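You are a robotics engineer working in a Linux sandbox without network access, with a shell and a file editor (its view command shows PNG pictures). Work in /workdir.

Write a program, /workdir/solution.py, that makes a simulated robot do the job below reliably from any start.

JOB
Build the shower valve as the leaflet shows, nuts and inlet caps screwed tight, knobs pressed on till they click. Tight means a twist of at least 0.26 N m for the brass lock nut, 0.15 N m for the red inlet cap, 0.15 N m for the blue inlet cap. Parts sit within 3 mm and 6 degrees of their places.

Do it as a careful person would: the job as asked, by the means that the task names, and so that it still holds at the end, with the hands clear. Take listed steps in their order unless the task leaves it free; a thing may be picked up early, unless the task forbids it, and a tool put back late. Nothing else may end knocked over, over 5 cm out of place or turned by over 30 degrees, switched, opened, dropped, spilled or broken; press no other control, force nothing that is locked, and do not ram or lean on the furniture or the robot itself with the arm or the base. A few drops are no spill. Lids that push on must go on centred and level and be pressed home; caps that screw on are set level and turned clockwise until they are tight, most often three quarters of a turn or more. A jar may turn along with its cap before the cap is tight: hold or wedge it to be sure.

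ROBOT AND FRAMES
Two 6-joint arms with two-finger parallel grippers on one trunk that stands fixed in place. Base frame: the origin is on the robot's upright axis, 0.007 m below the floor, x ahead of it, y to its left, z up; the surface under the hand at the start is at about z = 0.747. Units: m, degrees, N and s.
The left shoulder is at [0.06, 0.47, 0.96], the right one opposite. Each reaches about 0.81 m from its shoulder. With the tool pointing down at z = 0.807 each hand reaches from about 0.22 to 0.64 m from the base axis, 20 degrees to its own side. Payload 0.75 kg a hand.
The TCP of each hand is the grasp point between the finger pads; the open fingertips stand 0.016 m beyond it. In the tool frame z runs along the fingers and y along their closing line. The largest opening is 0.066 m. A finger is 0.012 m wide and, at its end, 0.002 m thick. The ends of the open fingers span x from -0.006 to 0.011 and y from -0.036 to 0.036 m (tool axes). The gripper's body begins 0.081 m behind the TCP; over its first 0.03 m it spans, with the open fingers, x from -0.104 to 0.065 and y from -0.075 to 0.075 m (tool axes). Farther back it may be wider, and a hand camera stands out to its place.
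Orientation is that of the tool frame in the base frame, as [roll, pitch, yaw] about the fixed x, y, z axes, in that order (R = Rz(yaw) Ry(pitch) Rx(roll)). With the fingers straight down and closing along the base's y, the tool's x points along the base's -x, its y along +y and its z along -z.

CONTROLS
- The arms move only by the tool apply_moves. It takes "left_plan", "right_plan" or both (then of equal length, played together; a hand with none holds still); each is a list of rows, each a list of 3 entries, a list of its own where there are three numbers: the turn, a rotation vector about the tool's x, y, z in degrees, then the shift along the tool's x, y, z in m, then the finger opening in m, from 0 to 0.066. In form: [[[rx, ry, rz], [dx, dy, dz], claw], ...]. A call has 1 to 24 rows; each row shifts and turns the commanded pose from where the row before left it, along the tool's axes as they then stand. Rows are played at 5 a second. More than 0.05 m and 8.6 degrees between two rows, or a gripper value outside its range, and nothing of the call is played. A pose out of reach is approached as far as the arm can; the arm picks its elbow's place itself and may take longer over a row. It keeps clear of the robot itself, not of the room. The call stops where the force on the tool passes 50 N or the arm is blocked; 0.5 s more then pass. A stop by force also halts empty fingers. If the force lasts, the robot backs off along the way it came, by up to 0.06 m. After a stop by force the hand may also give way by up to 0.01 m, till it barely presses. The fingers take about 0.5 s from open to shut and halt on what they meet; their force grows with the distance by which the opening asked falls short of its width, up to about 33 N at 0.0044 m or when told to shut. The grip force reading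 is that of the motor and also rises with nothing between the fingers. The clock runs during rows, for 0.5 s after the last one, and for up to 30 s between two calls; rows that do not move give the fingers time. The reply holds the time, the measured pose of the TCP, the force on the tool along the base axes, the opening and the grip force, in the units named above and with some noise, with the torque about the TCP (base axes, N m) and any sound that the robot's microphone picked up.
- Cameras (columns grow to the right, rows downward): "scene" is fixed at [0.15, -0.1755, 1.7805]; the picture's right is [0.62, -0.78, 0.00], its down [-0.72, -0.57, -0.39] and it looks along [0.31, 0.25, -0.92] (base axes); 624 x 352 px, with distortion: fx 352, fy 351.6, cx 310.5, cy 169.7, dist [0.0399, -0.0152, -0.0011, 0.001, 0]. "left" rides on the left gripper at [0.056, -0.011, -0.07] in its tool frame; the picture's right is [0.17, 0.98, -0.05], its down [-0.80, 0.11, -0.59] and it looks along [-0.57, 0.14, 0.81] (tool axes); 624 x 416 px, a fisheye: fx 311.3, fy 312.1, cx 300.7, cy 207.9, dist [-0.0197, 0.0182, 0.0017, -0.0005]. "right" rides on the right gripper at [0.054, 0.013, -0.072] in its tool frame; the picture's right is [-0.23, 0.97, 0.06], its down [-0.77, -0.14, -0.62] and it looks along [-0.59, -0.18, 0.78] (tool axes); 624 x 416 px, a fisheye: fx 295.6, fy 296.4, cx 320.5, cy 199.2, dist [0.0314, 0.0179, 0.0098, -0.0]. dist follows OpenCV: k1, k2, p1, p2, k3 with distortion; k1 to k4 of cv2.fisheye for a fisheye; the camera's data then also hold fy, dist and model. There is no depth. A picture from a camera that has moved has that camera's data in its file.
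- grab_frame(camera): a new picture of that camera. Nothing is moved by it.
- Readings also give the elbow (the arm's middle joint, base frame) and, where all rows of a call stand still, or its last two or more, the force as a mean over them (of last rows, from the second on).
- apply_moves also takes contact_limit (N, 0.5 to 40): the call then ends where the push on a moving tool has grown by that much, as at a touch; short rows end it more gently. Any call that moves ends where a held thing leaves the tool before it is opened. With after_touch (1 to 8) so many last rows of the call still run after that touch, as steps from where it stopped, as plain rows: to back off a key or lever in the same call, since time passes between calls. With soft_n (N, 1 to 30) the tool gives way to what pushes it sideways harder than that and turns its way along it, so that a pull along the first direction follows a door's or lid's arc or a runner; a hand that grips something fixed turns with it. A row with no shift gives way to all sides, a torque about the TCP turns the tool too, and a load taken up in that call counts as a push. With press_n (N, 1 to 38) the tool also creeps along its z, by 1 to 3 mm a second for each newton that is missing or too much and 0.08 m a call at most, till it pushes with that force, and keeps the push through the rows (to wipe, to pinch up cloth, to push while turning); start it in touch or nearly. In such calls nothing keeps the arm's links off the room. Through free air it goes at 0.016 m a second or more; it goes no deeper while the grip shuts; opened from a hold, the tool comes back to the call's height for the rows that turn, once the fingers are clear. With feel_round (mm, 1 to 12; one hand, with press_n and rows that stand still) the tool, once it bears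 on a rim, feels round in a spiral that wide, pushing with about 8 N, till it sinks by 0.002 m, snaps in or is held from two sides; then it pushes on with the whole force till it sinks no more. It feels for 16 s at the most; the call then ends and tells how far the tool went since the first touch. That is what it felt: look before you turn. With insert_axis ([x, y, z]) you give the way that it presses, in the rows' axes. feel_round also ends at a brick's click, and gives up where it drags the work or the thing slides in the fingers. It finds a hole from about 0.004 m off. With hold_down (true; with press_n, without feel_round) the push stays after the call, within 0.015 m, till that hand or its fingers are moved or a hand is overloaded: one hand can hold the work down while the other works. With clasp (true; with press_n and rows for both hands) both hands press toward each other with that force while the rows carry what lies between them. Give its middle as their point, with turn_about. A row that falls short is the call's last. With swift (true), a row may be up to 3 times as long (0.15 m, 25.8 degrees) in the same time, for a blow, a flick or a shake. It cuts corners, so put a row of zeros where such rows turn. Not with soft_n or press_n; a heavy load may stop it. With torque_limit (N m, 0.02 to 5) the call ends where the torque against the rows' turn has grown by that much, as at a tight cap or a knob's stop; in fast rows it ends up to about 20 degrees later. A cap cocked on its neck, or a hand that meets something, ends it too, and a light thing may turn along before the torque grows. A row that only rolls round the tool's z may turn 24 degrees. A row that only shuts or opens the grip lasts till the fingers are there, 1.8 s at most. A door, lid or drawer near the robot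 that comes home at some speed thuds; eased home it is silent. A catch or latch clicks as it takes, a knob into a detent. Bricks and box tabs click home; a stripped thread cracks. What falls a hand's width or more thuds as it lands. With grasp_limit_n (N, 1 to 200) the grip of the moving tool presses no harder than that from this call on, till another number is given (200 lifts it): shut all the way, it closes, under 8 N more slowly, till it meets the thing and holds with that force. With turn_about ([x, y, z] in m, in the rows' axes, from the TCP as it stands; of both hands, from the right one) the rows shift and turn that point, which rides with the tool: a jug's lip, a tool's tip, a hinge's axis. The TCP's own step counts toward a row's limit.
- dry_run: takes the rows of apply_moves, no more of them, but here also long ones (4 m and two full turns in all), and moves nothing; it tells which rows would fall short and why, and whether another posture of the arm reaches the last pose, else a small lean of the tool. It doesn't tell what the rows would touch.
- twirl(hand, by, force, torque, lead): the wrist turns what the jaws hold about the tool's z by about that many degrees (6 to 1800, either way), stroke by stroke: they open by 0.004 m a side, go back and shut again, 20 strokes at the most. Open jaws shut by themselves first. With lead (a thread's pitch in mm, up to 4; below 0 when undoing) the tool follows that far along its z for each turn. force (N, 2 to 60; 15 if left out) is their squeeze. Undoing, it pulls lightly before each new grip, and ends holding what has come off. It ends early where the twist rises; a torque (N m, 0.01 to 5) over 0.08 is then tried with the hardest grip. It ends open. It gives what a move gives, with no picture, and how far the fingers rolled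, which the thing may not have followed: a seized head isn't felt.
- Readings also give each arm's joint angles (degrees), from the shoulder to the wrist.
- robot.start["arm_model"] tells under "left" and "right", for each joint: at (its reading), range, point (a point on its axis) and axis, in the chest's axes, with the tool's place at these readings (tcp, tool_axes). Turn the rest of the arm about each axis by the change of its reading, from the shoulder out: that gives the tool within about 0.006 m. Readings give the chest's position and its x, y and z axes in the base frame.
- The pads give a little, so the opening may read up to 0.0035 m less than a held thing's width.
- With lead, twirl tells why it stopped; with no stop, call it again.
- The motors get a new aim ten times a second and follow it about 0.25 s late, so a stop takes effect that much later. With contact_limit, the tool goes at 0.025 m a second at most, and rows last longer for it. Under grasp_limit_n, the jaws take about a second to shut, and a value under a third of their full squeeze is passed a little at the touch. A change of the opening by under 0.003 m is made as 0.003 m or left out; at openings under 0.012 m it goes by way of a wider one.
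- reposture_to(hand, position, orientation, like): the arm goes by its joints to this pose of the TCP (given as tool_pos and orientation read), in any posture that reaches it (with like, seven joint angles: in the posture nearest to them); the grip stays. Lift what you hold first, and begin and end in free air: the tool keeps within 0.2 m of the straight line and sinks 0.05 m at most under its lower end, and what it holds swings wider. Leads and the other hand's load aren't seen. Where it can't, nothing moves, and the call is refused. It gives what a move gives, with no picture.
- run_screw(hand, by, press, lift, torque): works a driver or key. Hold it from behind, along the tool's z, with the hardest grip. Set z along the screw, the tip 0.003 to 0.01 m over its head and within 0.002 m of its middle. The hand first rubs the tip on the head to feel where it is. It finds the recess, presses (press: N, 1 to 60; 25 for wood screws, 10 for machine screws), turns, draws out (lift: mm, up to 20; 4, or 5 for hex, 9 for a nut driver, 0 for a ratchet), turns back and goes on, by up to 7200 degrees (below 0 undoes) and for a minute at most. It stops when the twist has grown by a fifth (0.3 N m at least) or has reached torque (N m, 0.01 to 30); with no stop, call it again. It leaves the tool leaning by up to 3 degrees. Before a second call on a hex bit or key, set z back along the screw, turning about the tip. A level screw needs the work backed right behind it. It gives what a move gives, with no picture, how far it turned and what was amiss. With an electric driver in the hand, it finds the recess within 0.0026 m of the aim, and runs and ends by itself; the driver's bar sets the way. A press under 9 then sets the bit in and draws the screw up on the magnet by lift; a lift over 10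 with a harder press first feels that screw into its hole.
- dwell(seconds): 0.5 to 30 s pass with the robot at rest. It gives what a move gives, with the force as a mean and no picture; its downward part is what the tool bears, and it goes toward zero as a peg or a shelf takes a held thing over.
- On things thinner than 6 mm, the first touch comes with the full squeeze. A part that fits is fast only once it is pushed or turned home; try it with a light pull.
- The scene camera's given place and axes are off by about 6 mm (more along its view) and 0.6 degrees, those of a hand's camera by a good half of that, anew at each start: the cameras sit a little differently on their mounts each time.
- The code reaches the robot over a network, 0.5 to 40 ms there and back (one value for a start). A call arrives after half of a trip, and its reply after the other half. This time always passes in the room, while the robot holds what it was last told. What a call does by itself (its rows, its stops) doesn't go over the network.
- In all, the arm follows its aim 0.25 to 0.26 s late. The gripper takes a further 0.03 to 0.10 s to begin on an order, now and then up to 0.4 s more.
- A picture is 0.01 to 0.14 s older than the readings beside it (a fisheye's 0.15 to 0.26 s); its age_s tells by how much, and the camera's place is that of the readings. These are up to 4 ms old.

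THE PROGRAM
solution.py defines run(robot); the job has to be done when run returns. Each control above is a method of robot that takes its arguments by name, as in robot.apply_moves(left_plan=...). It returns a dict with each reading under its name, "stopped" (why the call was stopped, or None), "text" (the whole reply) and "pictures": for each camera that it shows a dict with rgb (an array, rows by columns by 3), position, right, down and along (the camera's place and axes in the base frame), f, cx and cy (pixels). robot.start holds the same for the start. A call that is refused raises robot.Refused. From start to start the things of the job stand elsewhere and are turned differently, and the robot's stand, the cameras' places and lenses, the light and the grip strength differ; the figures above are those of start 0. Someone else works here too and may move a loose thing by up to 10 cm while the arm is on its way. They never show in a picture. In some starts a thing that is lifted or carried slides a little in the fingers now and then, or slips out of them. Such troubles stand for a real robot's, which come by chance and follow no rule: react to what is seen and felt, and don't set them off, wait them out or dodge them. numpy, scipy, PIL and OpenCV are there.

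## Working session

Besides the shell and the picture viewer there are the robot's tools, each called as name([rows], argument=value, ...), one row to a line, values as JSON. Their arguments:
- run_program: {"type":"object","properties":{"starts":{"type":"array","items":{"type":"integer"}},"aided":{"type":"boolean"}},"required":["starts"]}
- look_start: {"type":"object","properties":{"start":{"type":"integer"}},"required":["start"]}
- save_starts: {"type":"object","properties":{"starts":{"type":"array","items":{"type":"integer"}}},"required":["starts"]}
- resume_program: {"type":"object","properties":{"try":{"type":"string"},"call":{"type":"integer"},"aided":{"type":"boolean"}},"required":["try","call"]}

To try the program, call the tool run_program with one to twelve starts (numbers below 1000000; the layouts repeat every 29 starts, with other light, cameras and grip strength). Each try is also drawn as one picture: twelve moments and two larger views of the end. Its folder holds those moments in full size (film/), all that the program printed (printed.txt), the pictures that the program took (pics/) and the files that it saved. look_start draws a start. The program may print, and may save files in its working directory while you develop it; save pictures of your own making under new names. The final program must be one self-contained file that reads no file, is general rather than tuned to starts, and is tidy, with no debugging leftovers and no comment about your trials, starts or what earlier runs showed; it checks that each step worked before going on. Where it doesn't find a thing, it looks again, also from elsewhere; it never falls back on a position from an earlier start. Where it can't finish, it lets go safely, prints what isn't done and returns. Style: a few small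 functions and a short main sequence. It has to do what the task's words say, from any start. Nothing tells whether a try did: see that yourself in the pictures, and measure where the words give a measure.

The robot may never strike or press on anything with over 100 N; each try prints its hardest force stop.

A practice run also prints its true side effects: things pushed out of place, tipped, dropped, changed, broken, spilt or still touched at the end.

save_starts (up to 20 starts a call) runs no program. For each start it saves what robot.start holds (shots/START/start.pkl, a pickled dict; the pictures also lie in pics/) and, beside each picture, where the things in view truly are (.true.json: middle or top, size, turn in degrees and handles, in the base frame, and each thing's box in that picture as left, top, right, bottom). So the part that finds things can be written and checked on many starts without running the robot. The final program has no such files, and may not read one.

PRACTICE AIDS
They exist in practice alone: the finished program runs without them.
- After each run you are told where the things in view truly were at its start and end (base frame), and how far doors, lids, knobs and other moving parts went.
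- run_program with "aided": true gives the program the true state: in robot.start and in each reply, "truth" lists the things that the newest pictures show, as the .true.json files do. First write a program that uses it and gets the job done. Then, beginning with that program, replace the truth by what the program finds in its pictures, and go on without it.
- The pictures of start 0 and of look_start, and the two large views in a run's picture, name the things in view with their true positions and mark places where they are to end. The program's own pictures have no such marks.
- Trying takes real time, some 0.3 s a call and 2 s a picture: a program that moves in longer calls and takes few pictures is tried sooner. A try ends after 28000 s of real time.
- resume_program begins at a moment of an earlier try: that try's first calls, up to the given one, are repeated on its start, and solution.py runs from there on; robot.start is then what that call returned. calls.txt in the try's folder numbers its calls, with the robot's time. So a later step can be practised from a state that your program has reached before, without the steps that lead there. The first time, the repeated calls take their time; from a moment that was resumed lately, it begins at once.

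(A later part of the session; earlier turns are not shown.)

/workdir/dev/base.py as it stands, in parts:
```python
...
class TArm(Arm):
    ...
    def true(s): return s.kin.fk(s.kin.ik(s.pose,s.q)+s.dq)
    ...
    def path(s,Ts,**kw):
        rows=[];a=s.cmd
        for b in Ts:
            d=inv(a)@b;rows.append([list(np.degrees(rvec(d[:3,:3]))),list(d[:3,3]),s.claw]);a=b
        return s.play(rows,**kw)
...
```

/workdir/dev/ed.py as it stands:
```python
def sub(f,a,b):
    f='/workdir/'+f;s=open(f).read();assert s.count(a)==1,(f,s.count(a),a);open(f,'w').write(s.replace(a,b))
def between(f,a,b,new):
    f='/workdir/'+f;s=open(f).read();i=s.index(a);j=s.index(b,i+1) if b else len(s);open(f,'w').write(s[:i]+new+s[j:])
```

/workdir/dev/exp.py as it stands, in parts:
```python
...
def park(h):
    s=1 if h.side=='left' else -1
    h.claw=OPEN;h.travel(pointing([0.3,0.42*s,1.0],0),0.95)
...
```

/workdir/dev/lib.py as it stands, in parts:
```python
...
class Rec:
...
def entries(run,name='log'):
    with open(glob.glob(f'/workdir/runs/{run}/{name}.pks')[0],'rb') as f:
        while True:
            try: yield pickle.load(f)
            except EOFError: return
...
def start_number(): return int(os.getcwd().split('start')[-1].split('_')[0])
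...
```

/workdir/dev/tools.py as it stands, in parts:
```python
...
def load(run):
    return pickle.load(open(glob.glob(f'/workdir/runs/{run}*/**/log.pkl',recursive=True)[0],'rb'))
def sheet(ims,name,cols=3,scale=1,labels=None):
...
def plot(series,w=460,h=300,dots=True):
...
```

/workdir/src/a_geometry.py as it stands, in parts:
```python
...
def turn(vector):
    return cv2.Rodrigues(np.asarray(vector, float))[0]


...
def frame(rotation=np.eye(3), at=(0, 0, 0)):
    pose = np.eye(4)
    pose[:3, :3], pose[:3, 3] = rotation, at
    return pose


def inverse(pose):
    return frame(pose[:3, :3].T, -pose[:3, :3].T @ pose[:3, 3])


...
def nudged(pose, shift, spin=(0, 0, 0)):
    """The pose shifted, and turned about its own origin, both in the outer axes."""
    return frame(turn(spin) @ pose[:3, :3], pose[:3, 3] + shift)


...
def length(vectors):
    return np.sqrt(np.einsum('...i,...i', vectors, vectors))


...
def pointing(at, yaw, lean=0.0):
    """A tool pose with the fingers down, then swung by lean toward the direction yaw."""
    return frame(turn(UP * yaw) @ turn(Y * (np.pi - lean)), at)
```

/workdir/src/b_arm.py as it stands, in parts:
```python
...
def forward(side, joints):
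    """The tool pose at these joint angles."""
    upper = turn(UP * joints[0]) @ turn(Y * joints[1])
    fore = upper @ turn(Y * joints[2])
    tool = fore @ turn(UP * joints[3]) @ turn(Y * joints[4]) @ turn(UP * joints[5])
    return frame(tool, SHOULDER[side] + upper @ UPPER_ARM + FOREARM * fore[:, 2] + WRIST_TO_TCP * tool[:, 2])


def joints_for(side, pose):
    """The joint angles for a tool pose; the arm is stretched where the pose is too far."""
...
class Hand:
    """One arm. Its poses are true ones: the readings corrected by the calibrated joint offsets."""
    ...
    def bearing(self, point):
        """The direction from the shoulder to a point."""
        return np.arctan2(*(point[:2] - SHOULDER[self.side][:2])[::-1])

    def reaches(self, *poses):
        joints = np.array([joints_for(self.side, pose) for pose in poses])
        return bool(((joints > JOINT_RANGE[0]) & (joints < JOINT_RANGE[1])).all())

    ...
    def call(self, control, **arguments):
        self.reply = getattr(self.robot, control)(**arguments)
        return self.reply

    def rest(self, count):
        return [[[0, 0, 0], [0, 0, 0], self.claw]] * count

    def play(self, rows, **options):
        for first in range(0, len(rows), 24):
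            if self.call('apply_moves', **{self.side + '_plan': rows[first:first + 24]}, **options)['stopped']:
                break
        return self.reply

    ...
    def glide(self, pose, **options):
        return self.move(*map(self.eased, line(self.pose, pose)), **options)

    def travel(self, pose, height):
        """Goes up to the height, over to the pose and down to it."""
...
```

View /workdir/tmp/a.png

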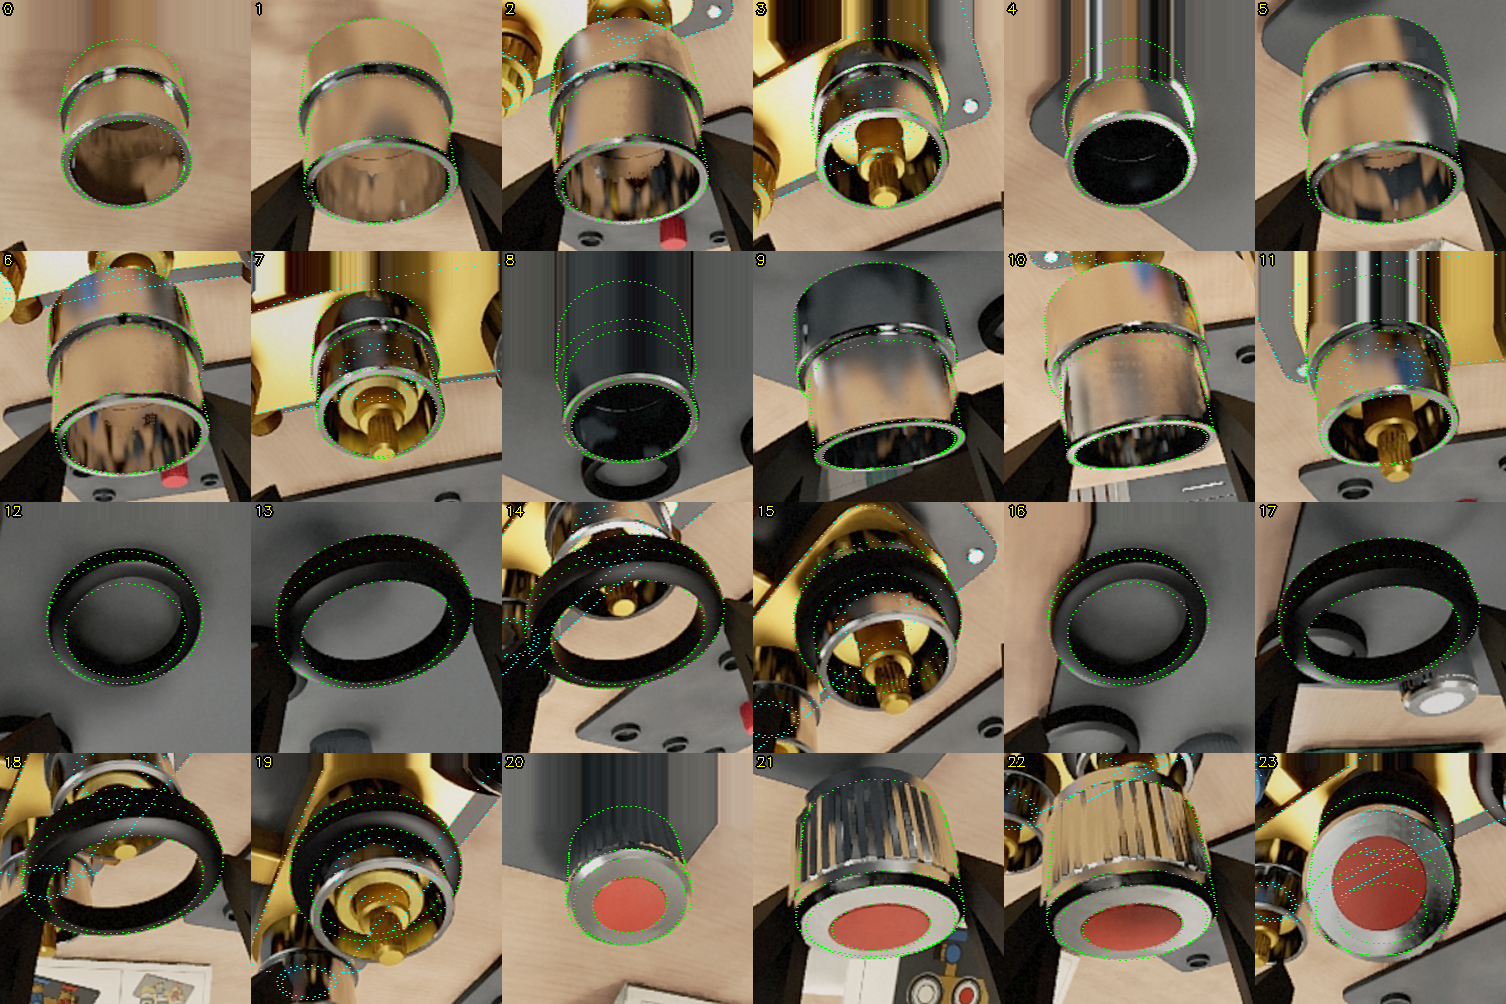

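```bash
cd /workdir && cat > dev/t18.py <<'E'
from exp import *
def rp(r,side): return frame(Rotation.from_euler('xyz',r[side+'_orientation'],degrees=True).as_matrix(),r[side+'_tool_pos'])
def track(run,side):
    cmd=None;out=[]
    for n,name,k,r in entries(run,'moves'):
        if cmd is None: cmd=rp(r,side)
        elif side+'_plan' in k:
            for t,s,c in k[side+'_plan']: cmd=cmd@frame(turn(np.array(t)*DEG),s)
            out.append((n,joints_for(side,cmd),joints_for(side,rp(r,side)),r,k))
            if r['stopped']: cmd=rp(r,side)
    return out
if __name__=='__main__':
    T=track(sys.argv[1],sys.argv[2]);q0=T[0][2];a0=T[0][1]
    for n,a,q,r,k in T:
        if int(sys.argv[3])<=n<=int(sys.argv[4]): print(n,len(k[sys.argv[2]+'_plan']),'da',((a-a0)/DEG)[[1,2,4]],'dq',((q-q0)/DEG)[[1,2,4]],'lead',((a-q)/DEG)[[0,1,2,4]],r[sys.argv[2]+'_wrist_force'][2],r[sys.argv[2]+'_width'])
        q0=q;a0=a
E
cd dev && python t18.py 023_start0 right 0 70
```

```text
2 17 da [0. 0. 0.] dq [0. 0. 0.] lead [-0.11 -0.06  1.49 -1.21] 2.2 0.0659
5 6 da [ 2.08  2.36 -4.97] dq [ 1.94  3.05 -5.58] lead [-0.25  0.08  0.8  -0.6 ] 1.9 0.05
6 5 da [-2.27 -0.77  0.61] dq [-0.   -0.03  0.12] lead [-0.   -2.19  0.05 -0.11] -1.5 0.05
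7 2 da [-0.24 -0.45  0.36] dq [-0.08 -0.24  0.62] lead [ 0.17 -2.35 -0.16 -0.38] -1.8 0.05
8 2 da [-0.16 -0.21 -0.36] dq [-0.11 -0.   -0.48] lead [ 0.2  -2.4  -0.37 -0.25] -3.4 0.05
9 5 da [ 2.86 -0.12 -0.79] dq [ 0.31 -0.33 -0.39] lead [ 0.1   0.15 -0.16 -0.65] 0.5 0.05
10 3 da [ 0.38  0.6  -0.25] dq [ 0.56 -0.03 -0.52] lead [ 0.03 -0.03  0.46 -0.38] 1.3 0.05
11 4 da [-2.18  0.25  0.34] dq [-0.02  0.1   0.81] lead [ 0.01 -2.18  0.61 -0.86] -2.1 0.05
12 2 da [-0.09  0.11 -0.56] dq [ 0.    0.14 -0.54] lead [-0.02 -2.27  0.57 -0.88] -1.4 0.05
13 2 da [0. 0. 0.] dq [ 0.01  0.09 -0.41] lead [-0.06 -2.28  0.48 -0.47] 0.1 0.0392
14 4 da [-3.86 -1.39  4.74] dq [-3.76 -0.36  4.32] lead [-0.06 -2.39 -0.54 -0.05] -4.3 0.0392
17 24 da [ 10.98 -27.84  22.23] dq [  7.95 -26.9   21.35] lead [-0.15  0.64 -1.48  0.83] 1.2 0.0392
20 2 da [ 0.74 -1.29  0.49] dq [ 0.84 -0.73  0.55] lead [-0.22  0.55 -2.05  0.77] -0.3 0.0392
21 5 da [ 0.3   1.48 -1.88] dq [ 0.54  0.07 -1.09] lead [-0.13  0.3  -0.63 -0.02] 1.5 0.0392
22 5 da [-1.09  0.6  -0.81] dq [ 0.1  -0.04 -0.67] lead [-0.03 -0.88  0.01 -0.16] 1.3 0.0392
23 3 da [-0.18  0.48  0.33] dq [-0.13  0.89 -0.16] lead [-0.03 -0.93 -0.4   0.33] 0.5 0.0392
24 10 da [ 2.35  0.4  -0.6 ] dq [ 0.94  0.97 -0.5 ] lead [ 0.01  0.48 -0.98  0.23] 3.2 0.0392
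25 7 da [ 0.85  1.49 -2.34] dq [ 1.1   0.44 -1.85] lead [ 0.01  0.23  0.07 -0.26] 2.0 0.0392
26 5 da [-1.36  0.99 -1.78] dq [-0.09  1.26 -1.67] lead [ 0.07 -1.04 -0.19 -0.38] -0.4 0.0392
27 10 da [ 2.49  0.27 -0.61] dq [ 0.8   0.48 -1.18] lead [ 0.07  0.65 -0.4   0.19] 4.0 0.0392
28 5 da [ 0.76  0.58 -1.34] dq [ 0.05  0.01 -0.46] lead [ 0.02  1.35  0.17 -0.68] 19.3 0.0392
29 6 da [0.69 0.46 0.33] dq [-0.16  0.32 -0.27] lead [ 0.06  2.2   0.31 -0.09] 18.6 0.0392
30 5 da [0.68 0.45 0.35] dq [ 0.01  0.   -0.01] lead [0.11 2.87 0.76 0.28] 27.9 0.0392
31 5 da [0.69 0.46 0.33] dq [-0.09  0.35 -0.05] lead [0.15 3.66 0.88 0.65] 26.8 0.0392
32 18 da [-4.24 -2.48 -0.01] dq [ 0.26 -0.94  0.99] lead [-0.08 -0.85 -0.67 -0.34] -0.2 0.0392
33 2 da [0. 0. 0.] dq [-0.04  0.08 -0.73] lead [-0.07 -0.81 -0.74  0.39] 0.2 0.0502
34 3 da [-2.88 -3.97  5.25] dq [-1.57 -2.56  4.53] lead [-0.05 -2.11 -2.16  1.11] -2.8 0.0502
35 2 da [0. 0. 0.] dq [-0.05  0.02  0.03] lead [-0.01 -2.06 -2.17  1.08] -1.2 0.0659
38 24 da [-31.92  69.73 -25.27] dq [-34.28  67.17 -23.86] lead [ 0.1   0.29  0.38 -0.34] 1.4 0.0659
41 7 da [ 4.38  1.26 -4.13] dq [ 4.54  1.11 -4.03] lead [ 0.12  0.13  0.53 -0.43] 1.5 0.05
42 2 da [ 1.07  0.22 -0.98] dq [ 1.12  0.11 -0.88] lead [ 0.31  0.09  0.64 -0.53] 1.5 0.05
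43 3 da [-1.43  0.1  -0.09] dq [ 0.08  0.38 -0.04] lead [ 0.47 -1.42  0.36 -0.58] -2.3 0.05
44 2 da [-0.41 -0.63 -0.06] dq [-0.03 -0.02 -0.25] lead [ 0.45 -1.8  -0.25 -0.38] -3.0 0.05
45 2 da [-0.1  -0.17  0.3 ] dq [-0.12 -0.29 -0.07] lead [ 0.23 -1.78 -0.13 -0.01] -1.9 0.05
46 2 da [0. 0. 0.] dq [ 0.02 -0.08  0.28] lead [ 0.21 -1.8  -0.05 -0.29] -0.4 0.0392
47 4 da [-5.45 -1.24  5.08] dq [-5.27 -0.83  4.74] lead [ 0.21 -1.97 -0.47  0.05] -3.3 0.0392
50 24 da [ 38.54 -80.29  31.4 ] dq [ 38.87 -82.96  32.77] lead [ 0.11 -2.3   2.2  -1.32] 0.9 0.0392
53 3 da [-1.1   2.13 -1.  ] dq [-0.39  3.61 -1.78] lead [-0.09 -3.01  0.72 -0.55] -1.6 0.0392
54 10 da [ 2.19  1.42 -2.26] dq [-0.18  2.73 -2.91] lead [-0.13 -0.64 -0.6   0.1 ] 0.4 0.0392
55 6 da [ 0.65  1.47 -1.85] dq [-0.03  1.19 -1.67] lead [-0.09  0.04 -0.32 -0.08] 0.9 0.0392
56 3 da [ 0.21  0.08 -0.77] dq [ 0.39 -0.04 -0.86] lead [-0.05 -0.14 -0.2   0.01] 1.8 0.0392
57 4 da [ 0.15  0.41 -0.21] dq [ 0.04  0.48 -0.17] lead [ 0.06 -0.03 -0.27 -0.04] 0.8 0.0392
58 3 da [ 0.16  0.22 -0.68] dq [ 0.42 -0.02 -0.05] lead [ 0.12 -0.3  -0.03 -0.66] -0.2 0.0392
59 5 da [ 0.25  0.89 -0.65] dq [ 0.67  0.21 -0.67] lead [ 0.12 -0.71  0.65 -0.64] 0.4 0.0392
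60 5 da [ 0.48  0.65 -1.1 ] dq [-0.05  1.2  -1.49] lead [ 0.09 -0.19  0.1  -0.24] 1.3 0.0392
61 3 da [ 0.33 -0.1  -0.69] dq [ 0.53 -0.08 -0.37] lead [ 0.05 -0.39  0.08 -0.56] 3.5 0.0392
62 5 da [ 0.35  0.78 -0.63] dq [ 0.08  0.24 -0.34] lead [ 0.1  -0.12  0.62 -0.85] 5.2 0.0392
63 3 da [ 0.13  0.11 -0.23] dq [-0.25  0.62 -0.57] lead [ 0.21  0.27  0.11 -0.51] 13.1 0.0392
64 5 da [ 0.74 -0.06  0.46] dq [-0.05  0.04 -0.02] lead [ 0.17  1.05  0.02 -0.03] 8.6 0.0392
65 6 da [0.72 0.41 0.41] dq [ 0.05 -0.07  0.07] lead [0.17 1.73 0.5  0.3 ] 14.2 0.0392
66 6 da [0.74 0.43 0.25] dq [-0.2   0.44 -0.34] lead [0.22 2.66 0.49 0.89] 21.3 0.0392
67 6 da [0.74 0.43 0.47] dq [-0.11  0.3   0.06] lead [0.13 3.5  0.62 1.31] 22.9 0.0392
68 18 da [-5.17 -0.27 -1.78] dq [-0.55  1.13 -0.86] lead [ 0.02 -1.12 -0.78  0.38] 1.4 0.0392
69 2 da [0. 0. 0.] dq [-0.04  0.1   0.11] lead [ 0.1  -1.08 -0.89  0.28] -0.2 0.0502
70 3 da [-3.72 -1.78  4.06] dq [-2.82 -0.9   3.66] lead [ 0.01 -1.99 -1.77  0.68] -2.6 0.0502
```

```bash
cd /workdir && cat > solution.py <<'E'
import sys
sys.path.insert(0,'/workdir/dev')
from exp import *
def run(robot):
    robot=Rec(robot);L,R=Hand(robot,'left'),Hand(robot,'right');L.call('dwell',seconds=0.5);park(R);rng=np.random.default_rng(start_number())
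    for h,s in ((L,1),(R,-1)):
        n=0
        while n<16:
            at=np.array([rng.uniform(0.3,0.7),s*rng.uniform(0,0.45),rng.uniform(0.88,0.9)])
            if at[0]>0.55 and s*at[1]<0.35: continue
            p=pointing(at,h.bearing(at)+rng.uniform(-60,60)*DEG,rng.uniform(0,35)*DEG)
            if not h.reaches(p,nudged(p,UP*0.04)): continue
            if n%2 and joints_for(h.side,p)[2]>50*DEG: continue
            n+=1;h.travel(nudged(p,UP*0.025),0.95)
            for z in (18,12,6,0,0): h.glide(nudged(p,UP*z*MM+rng.normal(size=3)*MM),step=0.008)
            h.play(h.rest(5))
        park(h)
E
```

```text
(no output)
```

run_program(starts=[0,7])

```text
start 0: the program ran to its end; ended at 414 s after 242 calls; force stops 0; side effects: none; picture: runs/024_start0/film.png
truly, at the start (base frame, m): shower valve body middle [0.425, 0.056, 0.775], turned -16.0 degrees; flow cartridge middle [0.682, 0.405, 0.784], turned -157.0 degrees; chrome sleeve middle [0.416, -0.236, 0.778], turned 49.0 degrees; trim ring middle [0.357, -0.177, 0.76], turned -148.0 degrees; thermostat cartridge middle [0.635, 0.36, 0.792], turned -172.0 degrees; chrome sleeve middle [0.642, -0.321, 0.769], turned 0.0 degrees; trim ring middle [0.314, -0.253, 0.76], turned -167.0 degrees; flow cartridge middle [0.657, 0.249, 0.784], turned -14.0 degrees; chrome sleeve middle [0.49, -0.384, 0.778], turned 104.0 degrees; trim ring middle [0.3, -0.323, 0.76], turned -73.0 degrees; temperature stop ring middle [0.417, 0.398, 0.761], turned -18.0 degrees; inlet strainer middle [0.465, 0.261, 0.775], turned 91.0 degrees; inlet strainer middle [0.486, 0.364, 0.775], turned 51.0 degrees; brass lock nut middle [0.441, 0.307, 0.763], turned 52.0 degrees; flow knob middle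 [0.47, -0.185, 0.769], turned 83.0 degrees; brass lock nut middle [0.4, 0.243, 0.763], turned -112.0 degrees
truly, at the end (base frame, m): shower valve body middle [0.425, 0.056, 0.775], turned -16.0 degrees; flow cartridge middle [0.682, 0.405, 0.784], turned -157.0 degrees; chrome sleeve middle [0.416, -0.236, 0.778], turned 49.0 degrees; trim ring middle [0.357, -0.177, 0.76], turned -148.0 degrees; thermostat cartridge middle [0.635, 0.36, 0.792], turned -172.0 degrees; chrome sleeve middle [0.642, -0.321, 0.769], turned 0.0 degrees; trim ring middle [0.314, -0.253, 0.76], turned -167.0 degrees; flow cartridge middle [0.657, 0.249, 0.784], turned -14.0 degrees; chrome sleeve middle [0.49, -0.384, 0.778], turned 104.0 degrees; trim ring middle [0.3, -0.323, 0.76], turned -73.0 degrees; temperature stop ring middle [0.417, 0.398, 0.761], turned -18.0 degrees; inlet strainer middle [0.465, 0.261, 0.775], turned 91.0 degrees; inlet strainer middle [0.486, 0.364, 0.775], turned 51.0 degrees; brass lock nut middle [0.441, 0.307, 0.763], turned 52.0 degrees; flow knob middle [0.47, -0.185, 0.769], turned 83.0 degrees; brass lock nut middle [0.4, 0.243, 0.763], turned -112.0 degrees

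start 7: the program ran to its end; ended at 407 s after 235 calls; force stops 0; side effects: none; picture: runs/024_start7/film.png
truly, at the start (base frame, m): shower valve body middle [0.543, -0.003, 0.77], turned 173.0 degrees; flow cartridge middle [0.597, 0.347, 0.788], turned 115.0 degrees; chrome sleeve middle [0.716, -0.337, 0.763], turned 167.0 degrees; trim ring middle [0.408, -0.124, 0.751], turned 153.0 degrees; thermostat cartridge middle [0.773, 0.411, 0.779], turned 97.0 degrees; chrome sleeve middle [0.497, -0.252, 0.772], turned 35.0 degrees; trim ring middle [0.393, -0.22, 0.753], turned 179.0 degrees; flow cartridge middle [0.757, 0.321, 0.779], turned 132.0 degrees; chrome sleeve middle [0.614, -0.415, 0.763], turned -160.0 degrees; trim ring middle [0.383, -0.323, 0.753], turned -169.0 degrees; temperature stop ring middle [0.506, 0.231, 0.754], turned -148.0 degrees; inlet strainer middle [0.409, 0.253, 0.77], turned 130.0 degrees; inlet strainer middle [0.405, 0.424, 0.77], turned 140.0 degrees; brass lock nut middle [0.449, 0.319, 0.756], turned 128.0 degrees; flow knob middle [0.508, -0.18, 0.762], turned -165.0 degrees; brass lock nut middle [0.549, 0.413, 0.756], turned 44.0 degrees
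truly, at the end (base frame, m): shower valve body middle [0.543, -0.003, 0.77], turned 173.0 degrees; flow cartridge middle [0.597, 0.347, 0.788], turned 115.0 degrees; chrome sleeve middle [0.716, -0.337, 0.763], turned 167.0 degrees; trim ring middle [0.408, -0.124, 0.751], turned 153.0 degrees; thermostat cartridge middle [0.773, 0.411, 0.779], turned 97.0 degrees; chrome sleeve middle [0.497, -0.252, 0.772], turned 35.0 degrees; trim ring middle [0.393, -0.22, 0.753], turned 179.0 degrees; flow cartridge middle [0.757, 0.321, 0.779], turned 132.0 degrees; chrome sleeve middle [0.614, -0.415, 0.763], turned -160.0 degrees; trim ring middle [0.383, -0.323, 0.753], turned -169.0 degrees; temperature stop ring middle [0.506, 0.231, 0.754], turned -148.0 degrees; inlet strainer middle [0.409, 0.253, 0.77], turned 130.0 degrees; inlet strainer middle [0.405, 0.424, 0.77], turned 140.0 degrees; brass lock nut middle [0.449, 0.319, 0.756], turned 128.0 degrees; flow knob middle [0.508, -0.18, 0.762], turned -165.0 degrees; brass lock nut middle [0.549, 0.413, 0.756], turned 44.0 degrees
```

```bash
cd /workdir/dev && python t18.py 024_start0 left 0 46
```

```text
3 16 da [0. 0. 0.] dq [0. 0. 0.] lead [-0.87  0.6   0.5   0.  ] 3.4 0.0659
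4 3 da [ 1.03  1.1  -1.79] dq [ 1.09  1.16 -1.88] lead [-0.49  0.54  0.44  0.1 ] 3.3 0.0659
5 2 da [ 1.03  0.47 -1.42] dq [ 0.83  0.72 -1.48] lead [-0.27  0.74  0.19  0.17] 2.3 0.0659
6 2 da [ 0.67  0.91 -1.55] dq [ 0.61  0.79 -1.56] lead [-0.21  0.8   0.31  0.18] 2.6 0.0659
7 2 da [ 0.84  0.45 -1.26] dq [ 1.25  0.23 -0.87] lead [-0.31  0.39  0.53 -0.21] 2.2 0.0659
8 2 da [-1.47  0.42 -0.83] dq [-0.62  0.78 -0.98] lead [-0.11 -0.46  0.17 -0.06] -0.1 0.0659
9 5 da [0. 0. 0.] dq [0. 0. 0.] lead [-0.11 -0.46  0.17 -0.06] 0.6 0.0659
10 24 da [  71.36 -104.01   35.63] dq [  70.65 -103.74   35.52] lead [-0.04  0.24 -0.09  0.06] 0.3 0.0659
11 5 da [-2.56  0.6  -0.91] dq [ 0.23  0.04 -0.49] lead [-0.04 -2.54  0.48 -0.36] -0.6 0.0659
12 2 da [-0.68  1.15 -1.39] dq [-0.82  1.17 -1.21] lead [ 0.06 -2.39  0.46 -0.55] 0.7 0.0659
13 5 da [ 2.27  0.67 -0.88] dq [-0.02  1.61 -1.72] lead [ 0.13 -0.1  -0.48  0.29] 2.1 0.0659
14 2 da [-0.    0.96 -0.83] dq [-0.13  0.86 -0.88] lead [ 0.11  0.02 -0.39  0.33] 1.8 0.0659
15 2 da [ 0.86 -1.7   0.77] dq [ 0.52 -1.49  0.82] lead [-0.06  0.36 -0.59  0.28] -0.9 0.0659
16 5 da [0. 0. 0.] dq [-0.01 -0.03  0.03] lead [-0.06  0.37 -0.56  0.25] -0.9 0.0659
17 23 da [-46.35  76.07 -19.56] dq [-46.91  75.62 -19.53] lead [-0.16  0.93 -0.11  0.22] 2.0 0.0659
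18 3 da [ 1.11  0.57 -1.11] dq [ 1.21  0.48 -1.06] lead [-0.2   0.83 -0.02  0.17] 1.3 0.0659
19 2 da [ 0.68  0.56 -1.12] dq [ 0.89  0.34 -0.76] lead [ 0.08  0.62  0.2  -0.18] 1.8 0.0659
20 2 da [ 1.18  0.15 -1.41] dq [ 1.22  0.1  -1.06] lead [ 0.23  0.58  0.26 -0.53] 1.8 0.0659
21 2 da [ 0.25  0.49 -0.91] dq [ 0.25  0.4  -1.18] lead [ 0.05  0.58  0.35 -0.26] 1.1 0.0659
22 2 da [ 0.06  0.45 -0.33] dq [ 0.01  0.41 -0.46] lead [-0.1   0.64  0.39 -0.14] 2.8 0.0659
23 5 da [0. 0. 0.] dq [ 0.01  0.05 -0.  ] lead [-0.15  0.64  0.34 -0.14] 2.7 0.0659
24 24 da [ 44.25 -93.9   53.1 ] dq [ 44.28 -92.72  52.58] lead [-0.1   0.61 -0.84  0.38] -2.1 0.0659
25 3 da [-2.17  9.62 -8.35] dq [ 0.02  5.93 -6.05] lead [-0.04 -1.59  2.85 -1.92] 1.1 0.0659
26 4 da [ 0.05  2.95 -2.47] dq [-0.02  4.91 -3.94] lead [ 0.04 -1.52  0.89 -0.45] 1.2 0.0659
27 2 da [-0.12 -0.35 -0.45] dq [-0.01  0.06 -0.21] lead [ 0.24 -1.63  0.48 -0.69] 0.1 0.0659
28 5 da [ 2.57 -0.08 -0.68] dq [ 0.6   0.23 -1.26] lead [ 0.12  0.34  0.18 -0.11] 1.6 0.0659
29 4 da [-2.12  1.06 -0.49] dq [-0.07 -0.05  0.17] lead [-0.05 -1.7   1.29 -0.77] 0.7 0.0659
30 4 da [ 2.81 -1.09 -0.04] dq [ 0.64  0.85 -0.86] lead [-0.12  0.47 -0.65  0.05] 0.3 0.0659
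31 5 da [0. 0. 0.] dq [ 0.    0.01 -0.02] lead [-0.12  0.46 -0.67  0.06] 0.8 0.0659
32 20 da [-16.4   30.25 -29.47] dq [-16.19  29.15 -28.99] lead [-0.18  0.25  0.44 -0.41] 2.5 0.0659
33 3 da [ 0.35  0.97 -1.01] dq [ 0.29  1.2  -1.31] lead [-0.15  0.32  0.21 -0.1 ] 1.6 0.0659
34 2 da [ 0.39  0.2  -0.42] dq [ 0.44  0.   -0.09] lead [-0.19  0.26  0.4  -0.43] 1.7 0.0659
35 3 da [ 0.55  0.57 -1.24] dq [ 0.38  0.48 -1.06] lead [ 0.03  0.43  0.5  -0.6 ] 1.9 0.0659
36 2 da [ 0.83  0.2  -0.91] dq [ 0.77  0.6  -1.35] lead [-0.1   0.49  0.1  -0.16] 2.3 0.0659
37 5 da [-2.24 -0.64  0.58] dq [ 0.01 -0.58  0.68] lead [ 0.08 -1.76  0.03 -0.26] -1.0 0.0659
38 5 da [0. 0. 0.] dq [0. 0. 0.] lead [ 0.08 -1.76  0.03 -0.26] -1.2 0.0659
39 24 da [ 11.95 -31.92  41.59] dq [ 10.56 -33.32  42.13] lead [-0.16 -0.38  1.43 -0.81] 1.4 0.0659
40 2 da [ 0.7   2.59 -2.57] dq [ 0.17  3.18 -2.91] lead [-0.06  0.15  0.84 -0.47] 2.2 0.0659
41 2 da [-1.19  1.71 -1.53] dq [-0.02  1.45 -1.26] lead [-0.14 -1.01  1.1  -0.74] 0.3 0.0659
42 4 da [ 2.15 -0.09 -0.5 ] dq [ 0.62  0.76 -0.95] lead [-0.17  0.52  0.26 -0.3 ] 1.4 0.0659
43 3 da [-2.58  2.07 -1.77] dq [ 0.09  0.71 -0.74] lead [-0.21 -2.15  1.62 -1.32] -0.3 0.0659
44 2 da [-0.21  1.15 -1.44] dq [-0.1   1.34 -1.88] lead [-0.18 -2.25  1.42 -0.88] 0.8 0.0659
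45 2 da [-0.04 -0.73  0.52] dq [ 0.01 -0.01  0.16] lead [-0.01 -2.3   0.71 -0.52] -1.1 0.0659
46 5 da [0. 0. 0.] dq [0. 0. 0.] lead [-0.01 -2.3   0.71 -0.52] -2.7 0.0659
```

```bash
cd /workdir/dev && cat > t19.py <<'E'
from t18 import *
def paths(run,side):
    cmd=None;out=[]
    for n,name,k,r in entries(run,'moves'):
        if cmd is None: cmd=rp(r,side);first=cmd
        elif side+'_plan' in k:
            ps=[]
            for t,s,c in k[side+'_plan']: cmd=cmd@frame(turn(np.array(t)*DEG),s);ps.append(cmd)
            out.append((ps,rp(r,side)))
    return first,out
def sim(x,side,first,P):
    E=nudged(first,x[:3]*MM,x[3:6]*DEG)@inverse(first);q=joints_for(side,first);res=[];info=[]
    for ps,got in P:
        for p in ps[-8:]:
            a=joints_for(side,E@p);st=length((p[:3,3]-0.15*p[:3,2]-SHOULDER[side])[:2])-0.5
            half=np.array([x[6],x[7]+x[8]*st,x[9],0.08,x[10],0.1])*DEG;mid=np.array([0,x[11]+x[12]*st,x[13],0,x[14],0])*DEG
            q=np.clip(q,a-mid-half,a-mid+half)
        g=gap(got,forward(side,q));R=turn(UP*q[0]);res.append(np.r_[g[:3]@R/MM,g[3:]@R/DEG]);info.append([q[2]/DEG,(a-q)[1]/DEG]);
    return np.array(res),np.array(info)
ims=[]
for run in ('024_start0','024_start7'):
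  for side in ('left','right'):
    first,P=paths(run,side)
    x0=np.r_[np.zeros(6),0.07,1.2,0.9,0.25,0.12,-0.8,0,0,0]
    r=least_squares(lambda x:(sim(x,side,first,P)[0]*[1,1,1,3,3,3]).ravel(),x0,diff_step=None,x_scale=1,max_nfev=12,loss='soft_l1')
    res,info=sim(r.x,side,first,P);print(run,side,r.x,res.std(0),abs(res).max(0))
    ims.append(plot([np.c_[np.arange(len(res)),res[:,k]] for k in range(3)],w=700,h=220))
sheet(ims,'a',cols=2)
E
python t19.py
```

```text
024_start0 left [-1.03  1.32  4.49 -0.5  -0.99 -0.14  0.08  1.24  2.15  0.46  0.25 -1.43 -3.   -0.14 -0.23] [1.16 0.88 2.54 0.16 0.24 0.17] [ 3.25  2.1  13.31  0.52  0.83  0.45]
024_start0 right [ 0.02  0.25 11.46  1.19 -0.71  0.05  0.12  1.21  1.83  0.41  0.1  -1.48 -3.08 -0.23 -0.12] [1.05 0.93 2.31 0.17 0.24 0.16] [ 2.86  3.05 13.3   0.52  1.03  0.45]
024_start7 left [-1.08  0.14  7.31 -0.56 -0.33  0.04  0.13  1.07  1.2   0.59  0.16 -1.42 -3.46 -0.46  0.02] [0.97 0.96 2.14 0.16 0.24 0.15] [ 2.33  2.96 10.51  0.39  0.8   0.33]
024_start7 right [-0.13  1.25 10.48  1.19 -0.89  0.06  0.15  1.18  1.97  0.33  0.13 -1.57 -3.34 -0.31 -0.03] [1.   0.86 1.92 0.14 0.24 0.16] [ 3.09  2.77 10.16  0.42  0.86  0.38]
```

View /workdir/tmp/a.png

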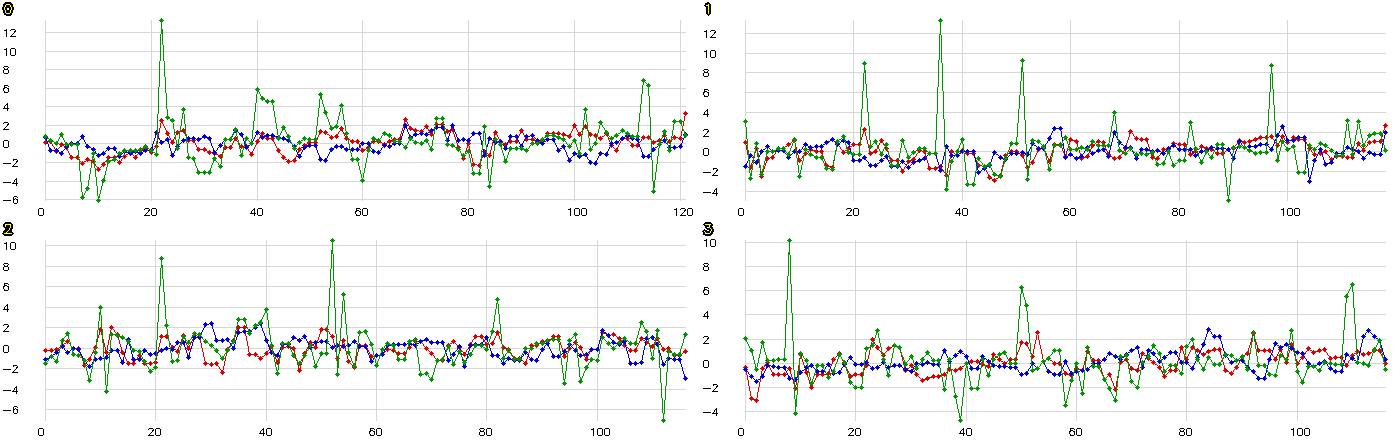

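```bash
cd /workdir/dev && cat > t20.py <<'E'
from t18 import *
exec(open('t19.py').read().split('def sim')[0])
def fj(side,q):
    r0=turn(UP*q[0]);r1=r0@turn(Y*q[1]);r2=r1@turn(Y*q[2]);r3=r2@turn(UP*q[3]);r5=r3@turn(Y*q[4])@turn(UP*q[5])
    s=SHOULDER[side];e=s+r1@UPPER_ARM;w=e+FOREARM*r2[:,2];t=w+WRIST_TO_TCP*r5[:,2]
    A=np.array([UP,r0[:,1],r0[:,1],r2[:,2],r3[:,1],r5[:,2]]);D=t-np.array([s,s,e,w,w,w])
    C=A[:,[1,2,0]]*D[:,[2,0,1]]-A[:,[2,0,1]]*D[:,[1,2,0]]
    return r5,t,np.r_[C.T,A.T]
def sim(side,first,P,x,w,lam,tp,tr):
    E=nudged(first,x[:3]*MM,x[3:6]*DEG)@inverse(first);q=joints_for(side,first);res=[];W=np.r_[1,1,1,w,w,w];a=q.copy()
    for ps,got in P:
        if len(ps)>8: a=joints_for(side,E@ps[-7]);ps=ps[-6:]
        for p in ps:
            p=E@p
            for it in range(40):
                R,t,J=fj(side,a);e=np.r_[p[:3,3]-t,cv2.Rodrigues(p[:3,:3]@R.T)[0][:,0]]
                if e[:3]@e[:3]<tp*tp and e[3:]@e[3:]<tr*tr: break
                J=J*W[:,None];a=a+J.T@np.linalg.solve(J@J.T+lam*lam*np.eye(6),W*e)
            half=np.array([0.07,1.2,0.25,0.08,0.12,0.1])*DEG
            q=np.clip(q,a-half,a+half)
        res.append((joints_for(side,got)-q)/DEG)
    res=np.array(res);keep=np.array([len(p[0])<9 for p in P])[1:]
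    return np.abs(np.diff(res,axis=0)[keep]).mean(0),res
if __name__=='__main__':
    first,P=paths('024_start0','left');x=np.array([-1.03,1.32,4.49,-0.5,-0.99,-0.14]);P=P[:70]
    print(sim('left',first,P,x,1,1e-3,1e-5,1e-4)[0]);out=[]
    for w,lam,tp,tr in itertools.product((0.05,0.1,0.2,0.35,1),(0.01,0.02,0.035,0.05,0.1),(0.5,1,2,3),(0.3,0.57,1.15,3)):
        m=sim('left',first,P,x,w,lam,tp*MM,tr*DEG)[0];out.append((m[[0,2,3,4,5]].sum(),w,lam,tp,tr,m))
    for o in sorted(out,key=lambda o:o[0])[:10]: print(o)
E
time python t20.py
```

```text
[0.09 0.12 0.35 0.18 0.31 0.21]
(np.float64(0.9520267172125886), 0.35, 0.035, 2, 0.3, array([0.08, 0.13, 0.25, 0.18, 0.24, 0.2 ]))
(np.float64(0.9662828718370425), 0.2, 0.02, 1, 0.3, array([0.08, 0.12, 0.28, 0.17, 0.25, 0.18]))
(np.float64(0.9662828718370425), 0.2, 0.02, 1, 0.57, array([0.08, 0.12, 0.28, 0.17, 0.25, 0.18]))
(np.float64(0.9662828718370425), 0.2, 0.02, 1, 1.15, array([0.08, 0.12, 0.28, 0.17, 0.25, 0.18]))
(np.float64(0.9678924235399142), 0.1, 0.02, 1, 0.3, array([0.08, 0.12, 0.27, 0.18, 0.23, 0.21]))
(np.float64(0.9679970850910014), 0.2, 0.02, 2, 0.3, array([0.08, 0.13, 0.28, 0.17, 0.25, 0.19]))
(np.float64(0.9720985993793337), 0.1, 0.02, 2, 0.3, array([0.08, 0.13, 0.27, 0.18, 0.23, 0.21]))
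(np.float64(0.9720985993793337), 0.1, 0.02, 3, 0.3, array([0.08, 0.13, 0.27, 0.18, 0.23, 0.21]))
(np.float64(0.9779881052245535), 0.05, 0.02, 0.5, 0.3, array([0.08, 0.12, 0.27, 0.18, 0.24, 0.21]))
(np.float64(0.9779881052245535), 0.05, 0.02, 1, 0.3, array([0.08, 0.12, 0.27, 0.18, 0.24, 0.21]))
real	0m19.673s
user	0m19.625s
sys	0m0.036s
```

```bash
cd /workdir && python - <<'E'
import sys;sys.path.insert(0,'dev')
from ed import *
sub('solution.py',"def run(robot):","""Hand.rest=lambda s,n:[[[0,0,a],[0,0,0],s.claw] for a in ((2,-4,4,-4,4,-2) if n==1 else (0,)*n)]
def run(robot):""")
E
```

```text
(no output)
```

run_program(starts=[0])

```text
start 0: the program ran to its end; ended at 617 s after 255 calls; force stops 0; side effects: none; picture: runs/025_start0/film.png
truly, at the start (base frame, m): shower valve body middle [0.425, 0.056, 0.775], turned -16.0 degrees; flow cartridge middle [0.682, 0.405, 0.784], turned -157.0 degrees; chrome sleeve middle [0.416, -0.236, 0.778], turned 49.0 degrees; trim ring middle [0.357, -0.177, 0.76], turned -148.0 degrees; thermostat cartridge middle [0.635, 0.36, 0.792], turned -172.0 degrees; chrome sleeve middle [0.642, -0.321, 0.769], turned 0.0 degrees; trim ring middle [0.314, -0.253, 0.76], turned -167.0 degrees; flow cartridge middle [0.657, 0.249, 0.784], turned -14.0 degrees; chrome sleeve middle [0.49, -0.384, 0.778], turned 104.0 degrees; trim ring middle [0.3, -0.323, 0.76], turned -73.0 degrees; temperature stop ring middle [0.417, 0.398, 0.761], turned -18.0 degrees; inlet strainer middle [0.465, 0.261, 0.775], turned 91.0 degrees; inlet strainer middle [0.486, 0.364, 0.775], turned 51.0 degrees; brass lock nut middle [0.441, 0.307, 0.763], turned 52.0 degrees; flow knob middle [0.47, -0.185, 0.769],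 turned 83.0 degrees; brass lock nut middle [0.4, 0.243, 0.763], turned -112.0 degrees
truly, at the end (base frame, m): shower valve body middle [0.425, 0.056, 0.775], turned -16.0 degrees; flow cartridge middle [0.682, 0.405, 0.784], turned -157.0 degrees; chrome sleeve middle [0.416, -0.236, 0.778], turned 49.0 degrees; trim ring middle [0.357, -0.177, 0.76], turned -148.0 degrees; thermostat cartridge middle [0.635, 0.36, 0.792], turned -172.0 degrees; chrome sleeve middle [0.642, -0.321, 0.769], turned 0.0 degrees; trim ring middle [0.314, -0.253, 0.76], turned -167.0 degrees; flow cartridge middle [0.657, 0.249, 0.784], turned -14.0 degrees; chrome sleeve middle [0.49, -0.384, 0.778], turned 104.0 degrees; trim ring middle [0.3, -0.323, 0.76], turned -73.0 degrees; temperature stop ring middle [0.417, 0.398, 0.761], turned -18.0 degrees; inlet strainer middle [0.465, 0.261, 0.775], turned 91.0 degrees; inlet strainer middle [0.486, 0.364, 0.775], turned 51.0 degrees; brass lock nut middle [0.441, 0.307, 0.763], turned 52.0 degrees; flow knob middle [0.47, -0.185, 0.769], turned 83.0 degrees; brass lock nut middle [0.4, 0.243, 0.763], turned -112.0 degrees
```

```bash
cd /workdir/dev && sed -i "s/('024_start0','024_start7')/sys.argv[1:]/" t19.py && python t19.py 025_start0; python t18.py 025_start0 left 17 31
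```

```text
025_start0 left [-0.75  1.04  4.32 -0.48 -0.92 -0.15  0.05  1.07  1.55  0.16  0.06 -1.62 -3.4  -0.04 -0.19] [0.76 0.72 1.86 0.12 0.21 0.19] [1.79 2.34 8.1  0.4  0.77 0.59]
025_start0 right [ -1.91   1.09  11.21   1.16  -0.79  -0.16   0.08   1.12   1.6    0.25 -65.6   -1.59  -3.32   0.05 -65.85] [0.84 1.08 2.63 0.12 0.28 0.21] [ 2.52  3.43 11.25  0.31  0.95  0.64]
17 5 da [0. 0. 0.] dq [0. 0. 0.] lead [-0.08 -0.49  0.89 -0.53] 1.3 0.0659
18 24 da [-45.97  74.94 -18.77] dq [-47.08  75.63 -19.21] lead [-0.14  0.62  0.21 -0.09] 2.6 0.0659
19 4 da [0. 0. 0.] dq [ 0.03 -0.01  0.  ] lead [-0.13  0.59  0.21 -0.09] 1.2 0.0659
20 8 da [ 0.65  0.75 -1.47] dq [ 0.71  0.85 -1.44] lead [-0.1   0.53  0.12 -0.13] 0.6 0.0659
21 7 da [ 0.7   0.51 -1.11] dq [ 0.78  0.51 -1.37] lead [-0.17  0.46  0.12  0.12] 0.4 0.0659
22 7 da [ 1.26 -0.26 -0.92] dq [ 1.16 -0.05 -0.81] lead [-0.08  0.55 -0.09  0.02] 0.7 0.0659
23 7 da [ 0.36  0.66 -0.57] dq [ 0.51  0.19 -0.48] lead [-0.09  0.4   0.37 -0.07] 2.4 0.0659
24 7 da [-0.32  0.56 -0.52] dq [-0.05  0.51 -0.49] lead [-0.17  0.13  0.42 -0.11] 1.2 0.0659
25 5 da [0. 0. 0.] dq [0. 0. 0.] lead [-0.17  0.13  0.42 -0.11] 1.5 0.0659
26 24 da [ 44.61 -93.9   52.76] dq [ 44.67 -93.44  52.51] lead [-0.18  0.07 -0.04  0.15] -3.0 0.0659
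27 8 da [-2.17  9.62 -8.35] dq [-0.12  8.48 -7.69] lead [-0.01 -1.98  1.11 -0.51] 1.3 0.0659
28 7 da [-0.49  1.47 -1.18] dq [-0.05  1.91 -1.32] lead [-0.15 -2.43  0.67 -0.37] -0.8 0.0659
29 7 da [-0.33  1.25 -1.42] dq [-0.06  0.75 -1.11] lead [ 0.02 -2.7   1.16 -0.67] -0.9 0.0659
30 10 da [ 2.39  0.43 -0.93] dq [ 0.1   0.58 -0.89] lead [-0.02 -0.41  1.01 -0.71] -1.2 0.0659
31 7 da [ 0.17  0.73 -0.88] dq [-0.04  0.9  -1.16] lead [ 0.07 -0.2   0.84 -0.43] 2.3 0.0659
```

```bash
cd /workdir && ls shots | tr '\n' ' '; ls shots/0 shots/0/pics; python - <<'E'
import json,glob,numpy as np,collections
f=glob.glob('shots/0/pics/*scene*.true.json')[0];d=json.load(open(f));print(str(d)[:700])
D=collections.defaultdict(list)
for s in glob.glob('shots/*'):
    T=[t for f in glob.glob(s+'/pics/*.true.json') for t in (lambda d:d if isinstance(d,list) else d['things'])(json.load(open(f)))]
    b=[t for t in T if 'body' in t['name']]
    if not b: continue
    k=max(b[0]['size'])/0.22
    for t in T: D[t['name']].append(np.array(t['size'])/k*1000)
for n,v in D.items(): print(n,len(v),np.median(v,0).round(1),np.mean(v,0).round(1))
E
```

```text
0 1 10 11 12 13 14 15 16 17 18 19 2 20 21 22 23 24 25 26 27 28 29 3 30 31 32 33 34 35 36 37 38 39 4 5 6 7 8 9 shots/0:
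pics
start.pkl

shots/0/pics:
000_left.json
000_left.png
000_left.true.json
000_right.json
000_right.png
000_right.true.json
000_scene.json
000_scene.png
000_scene.true.json
{'time_s': 0.0, 'things': [{'name': 'shower valve body', 'centre': [0.425, 0.056, 0.775], 'size': [0.219, 0.139, 0.056], 'yaw': -16.0, 'tilt': 0, 'foot_top_z': [0.747, 0.803], 'box': [268, 157, 350, 229]}, {'name': 'flow cartridge', 'centre': [0.682, 0.405, 0.784], 'size': [0.02, 0.02, 0.073], 'yaw': -157.0, 'tilt': 0, 'foot_top_z': [0.747, 0.82], 'box': [274, 67, 281, 82]}, {'name': 'chrome sleeve', 'centre': [0.416, -0.236, 0.778], 'size': [0.045, 0.045, 0.044], 'yaw': 49.0, 'tilt': 0, 'foot_top_z': [0.756, 0.799], 'box': [378, 244, 396, 262]}, {'name': 'trim ring', 'centre': [0.357, -0.177, 0.76], 'size': [0.054, 0.054, 0.009], 'yaw': -148.0, 'tilt': 0, 'foot_top_z': [0.756, 0.765], 'box'
shower valve body 120 [220. 140.  56.] [220.  139.9  56. ]
flow cartridge 240 [20.6 20.6 73. ] [20.5 20.5 73.1]
chrome sleeve 360 [45.5 45.5 43.8] [45.5 45.5 43.8]
trim ring 360 [54.  54.   9.1] [54.  54.   9.1]
thermostat cartridge 120 [20.6 20.6 73. ] [20.5 20.5 73.1]
temperature stop ring 120 [25.8 25.8 10. ] [25.8 25.8 10.2]
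inlet strainer 240 [12.7 12.7 39.1] [12.8 12.8 39.1]
brass lock nut 240 [33.2 33.2 15. ] [33.2 33.2 14.9]
flow knob 120 [41.3 41.3 26.1] [41.4 41.4 26.1]
```

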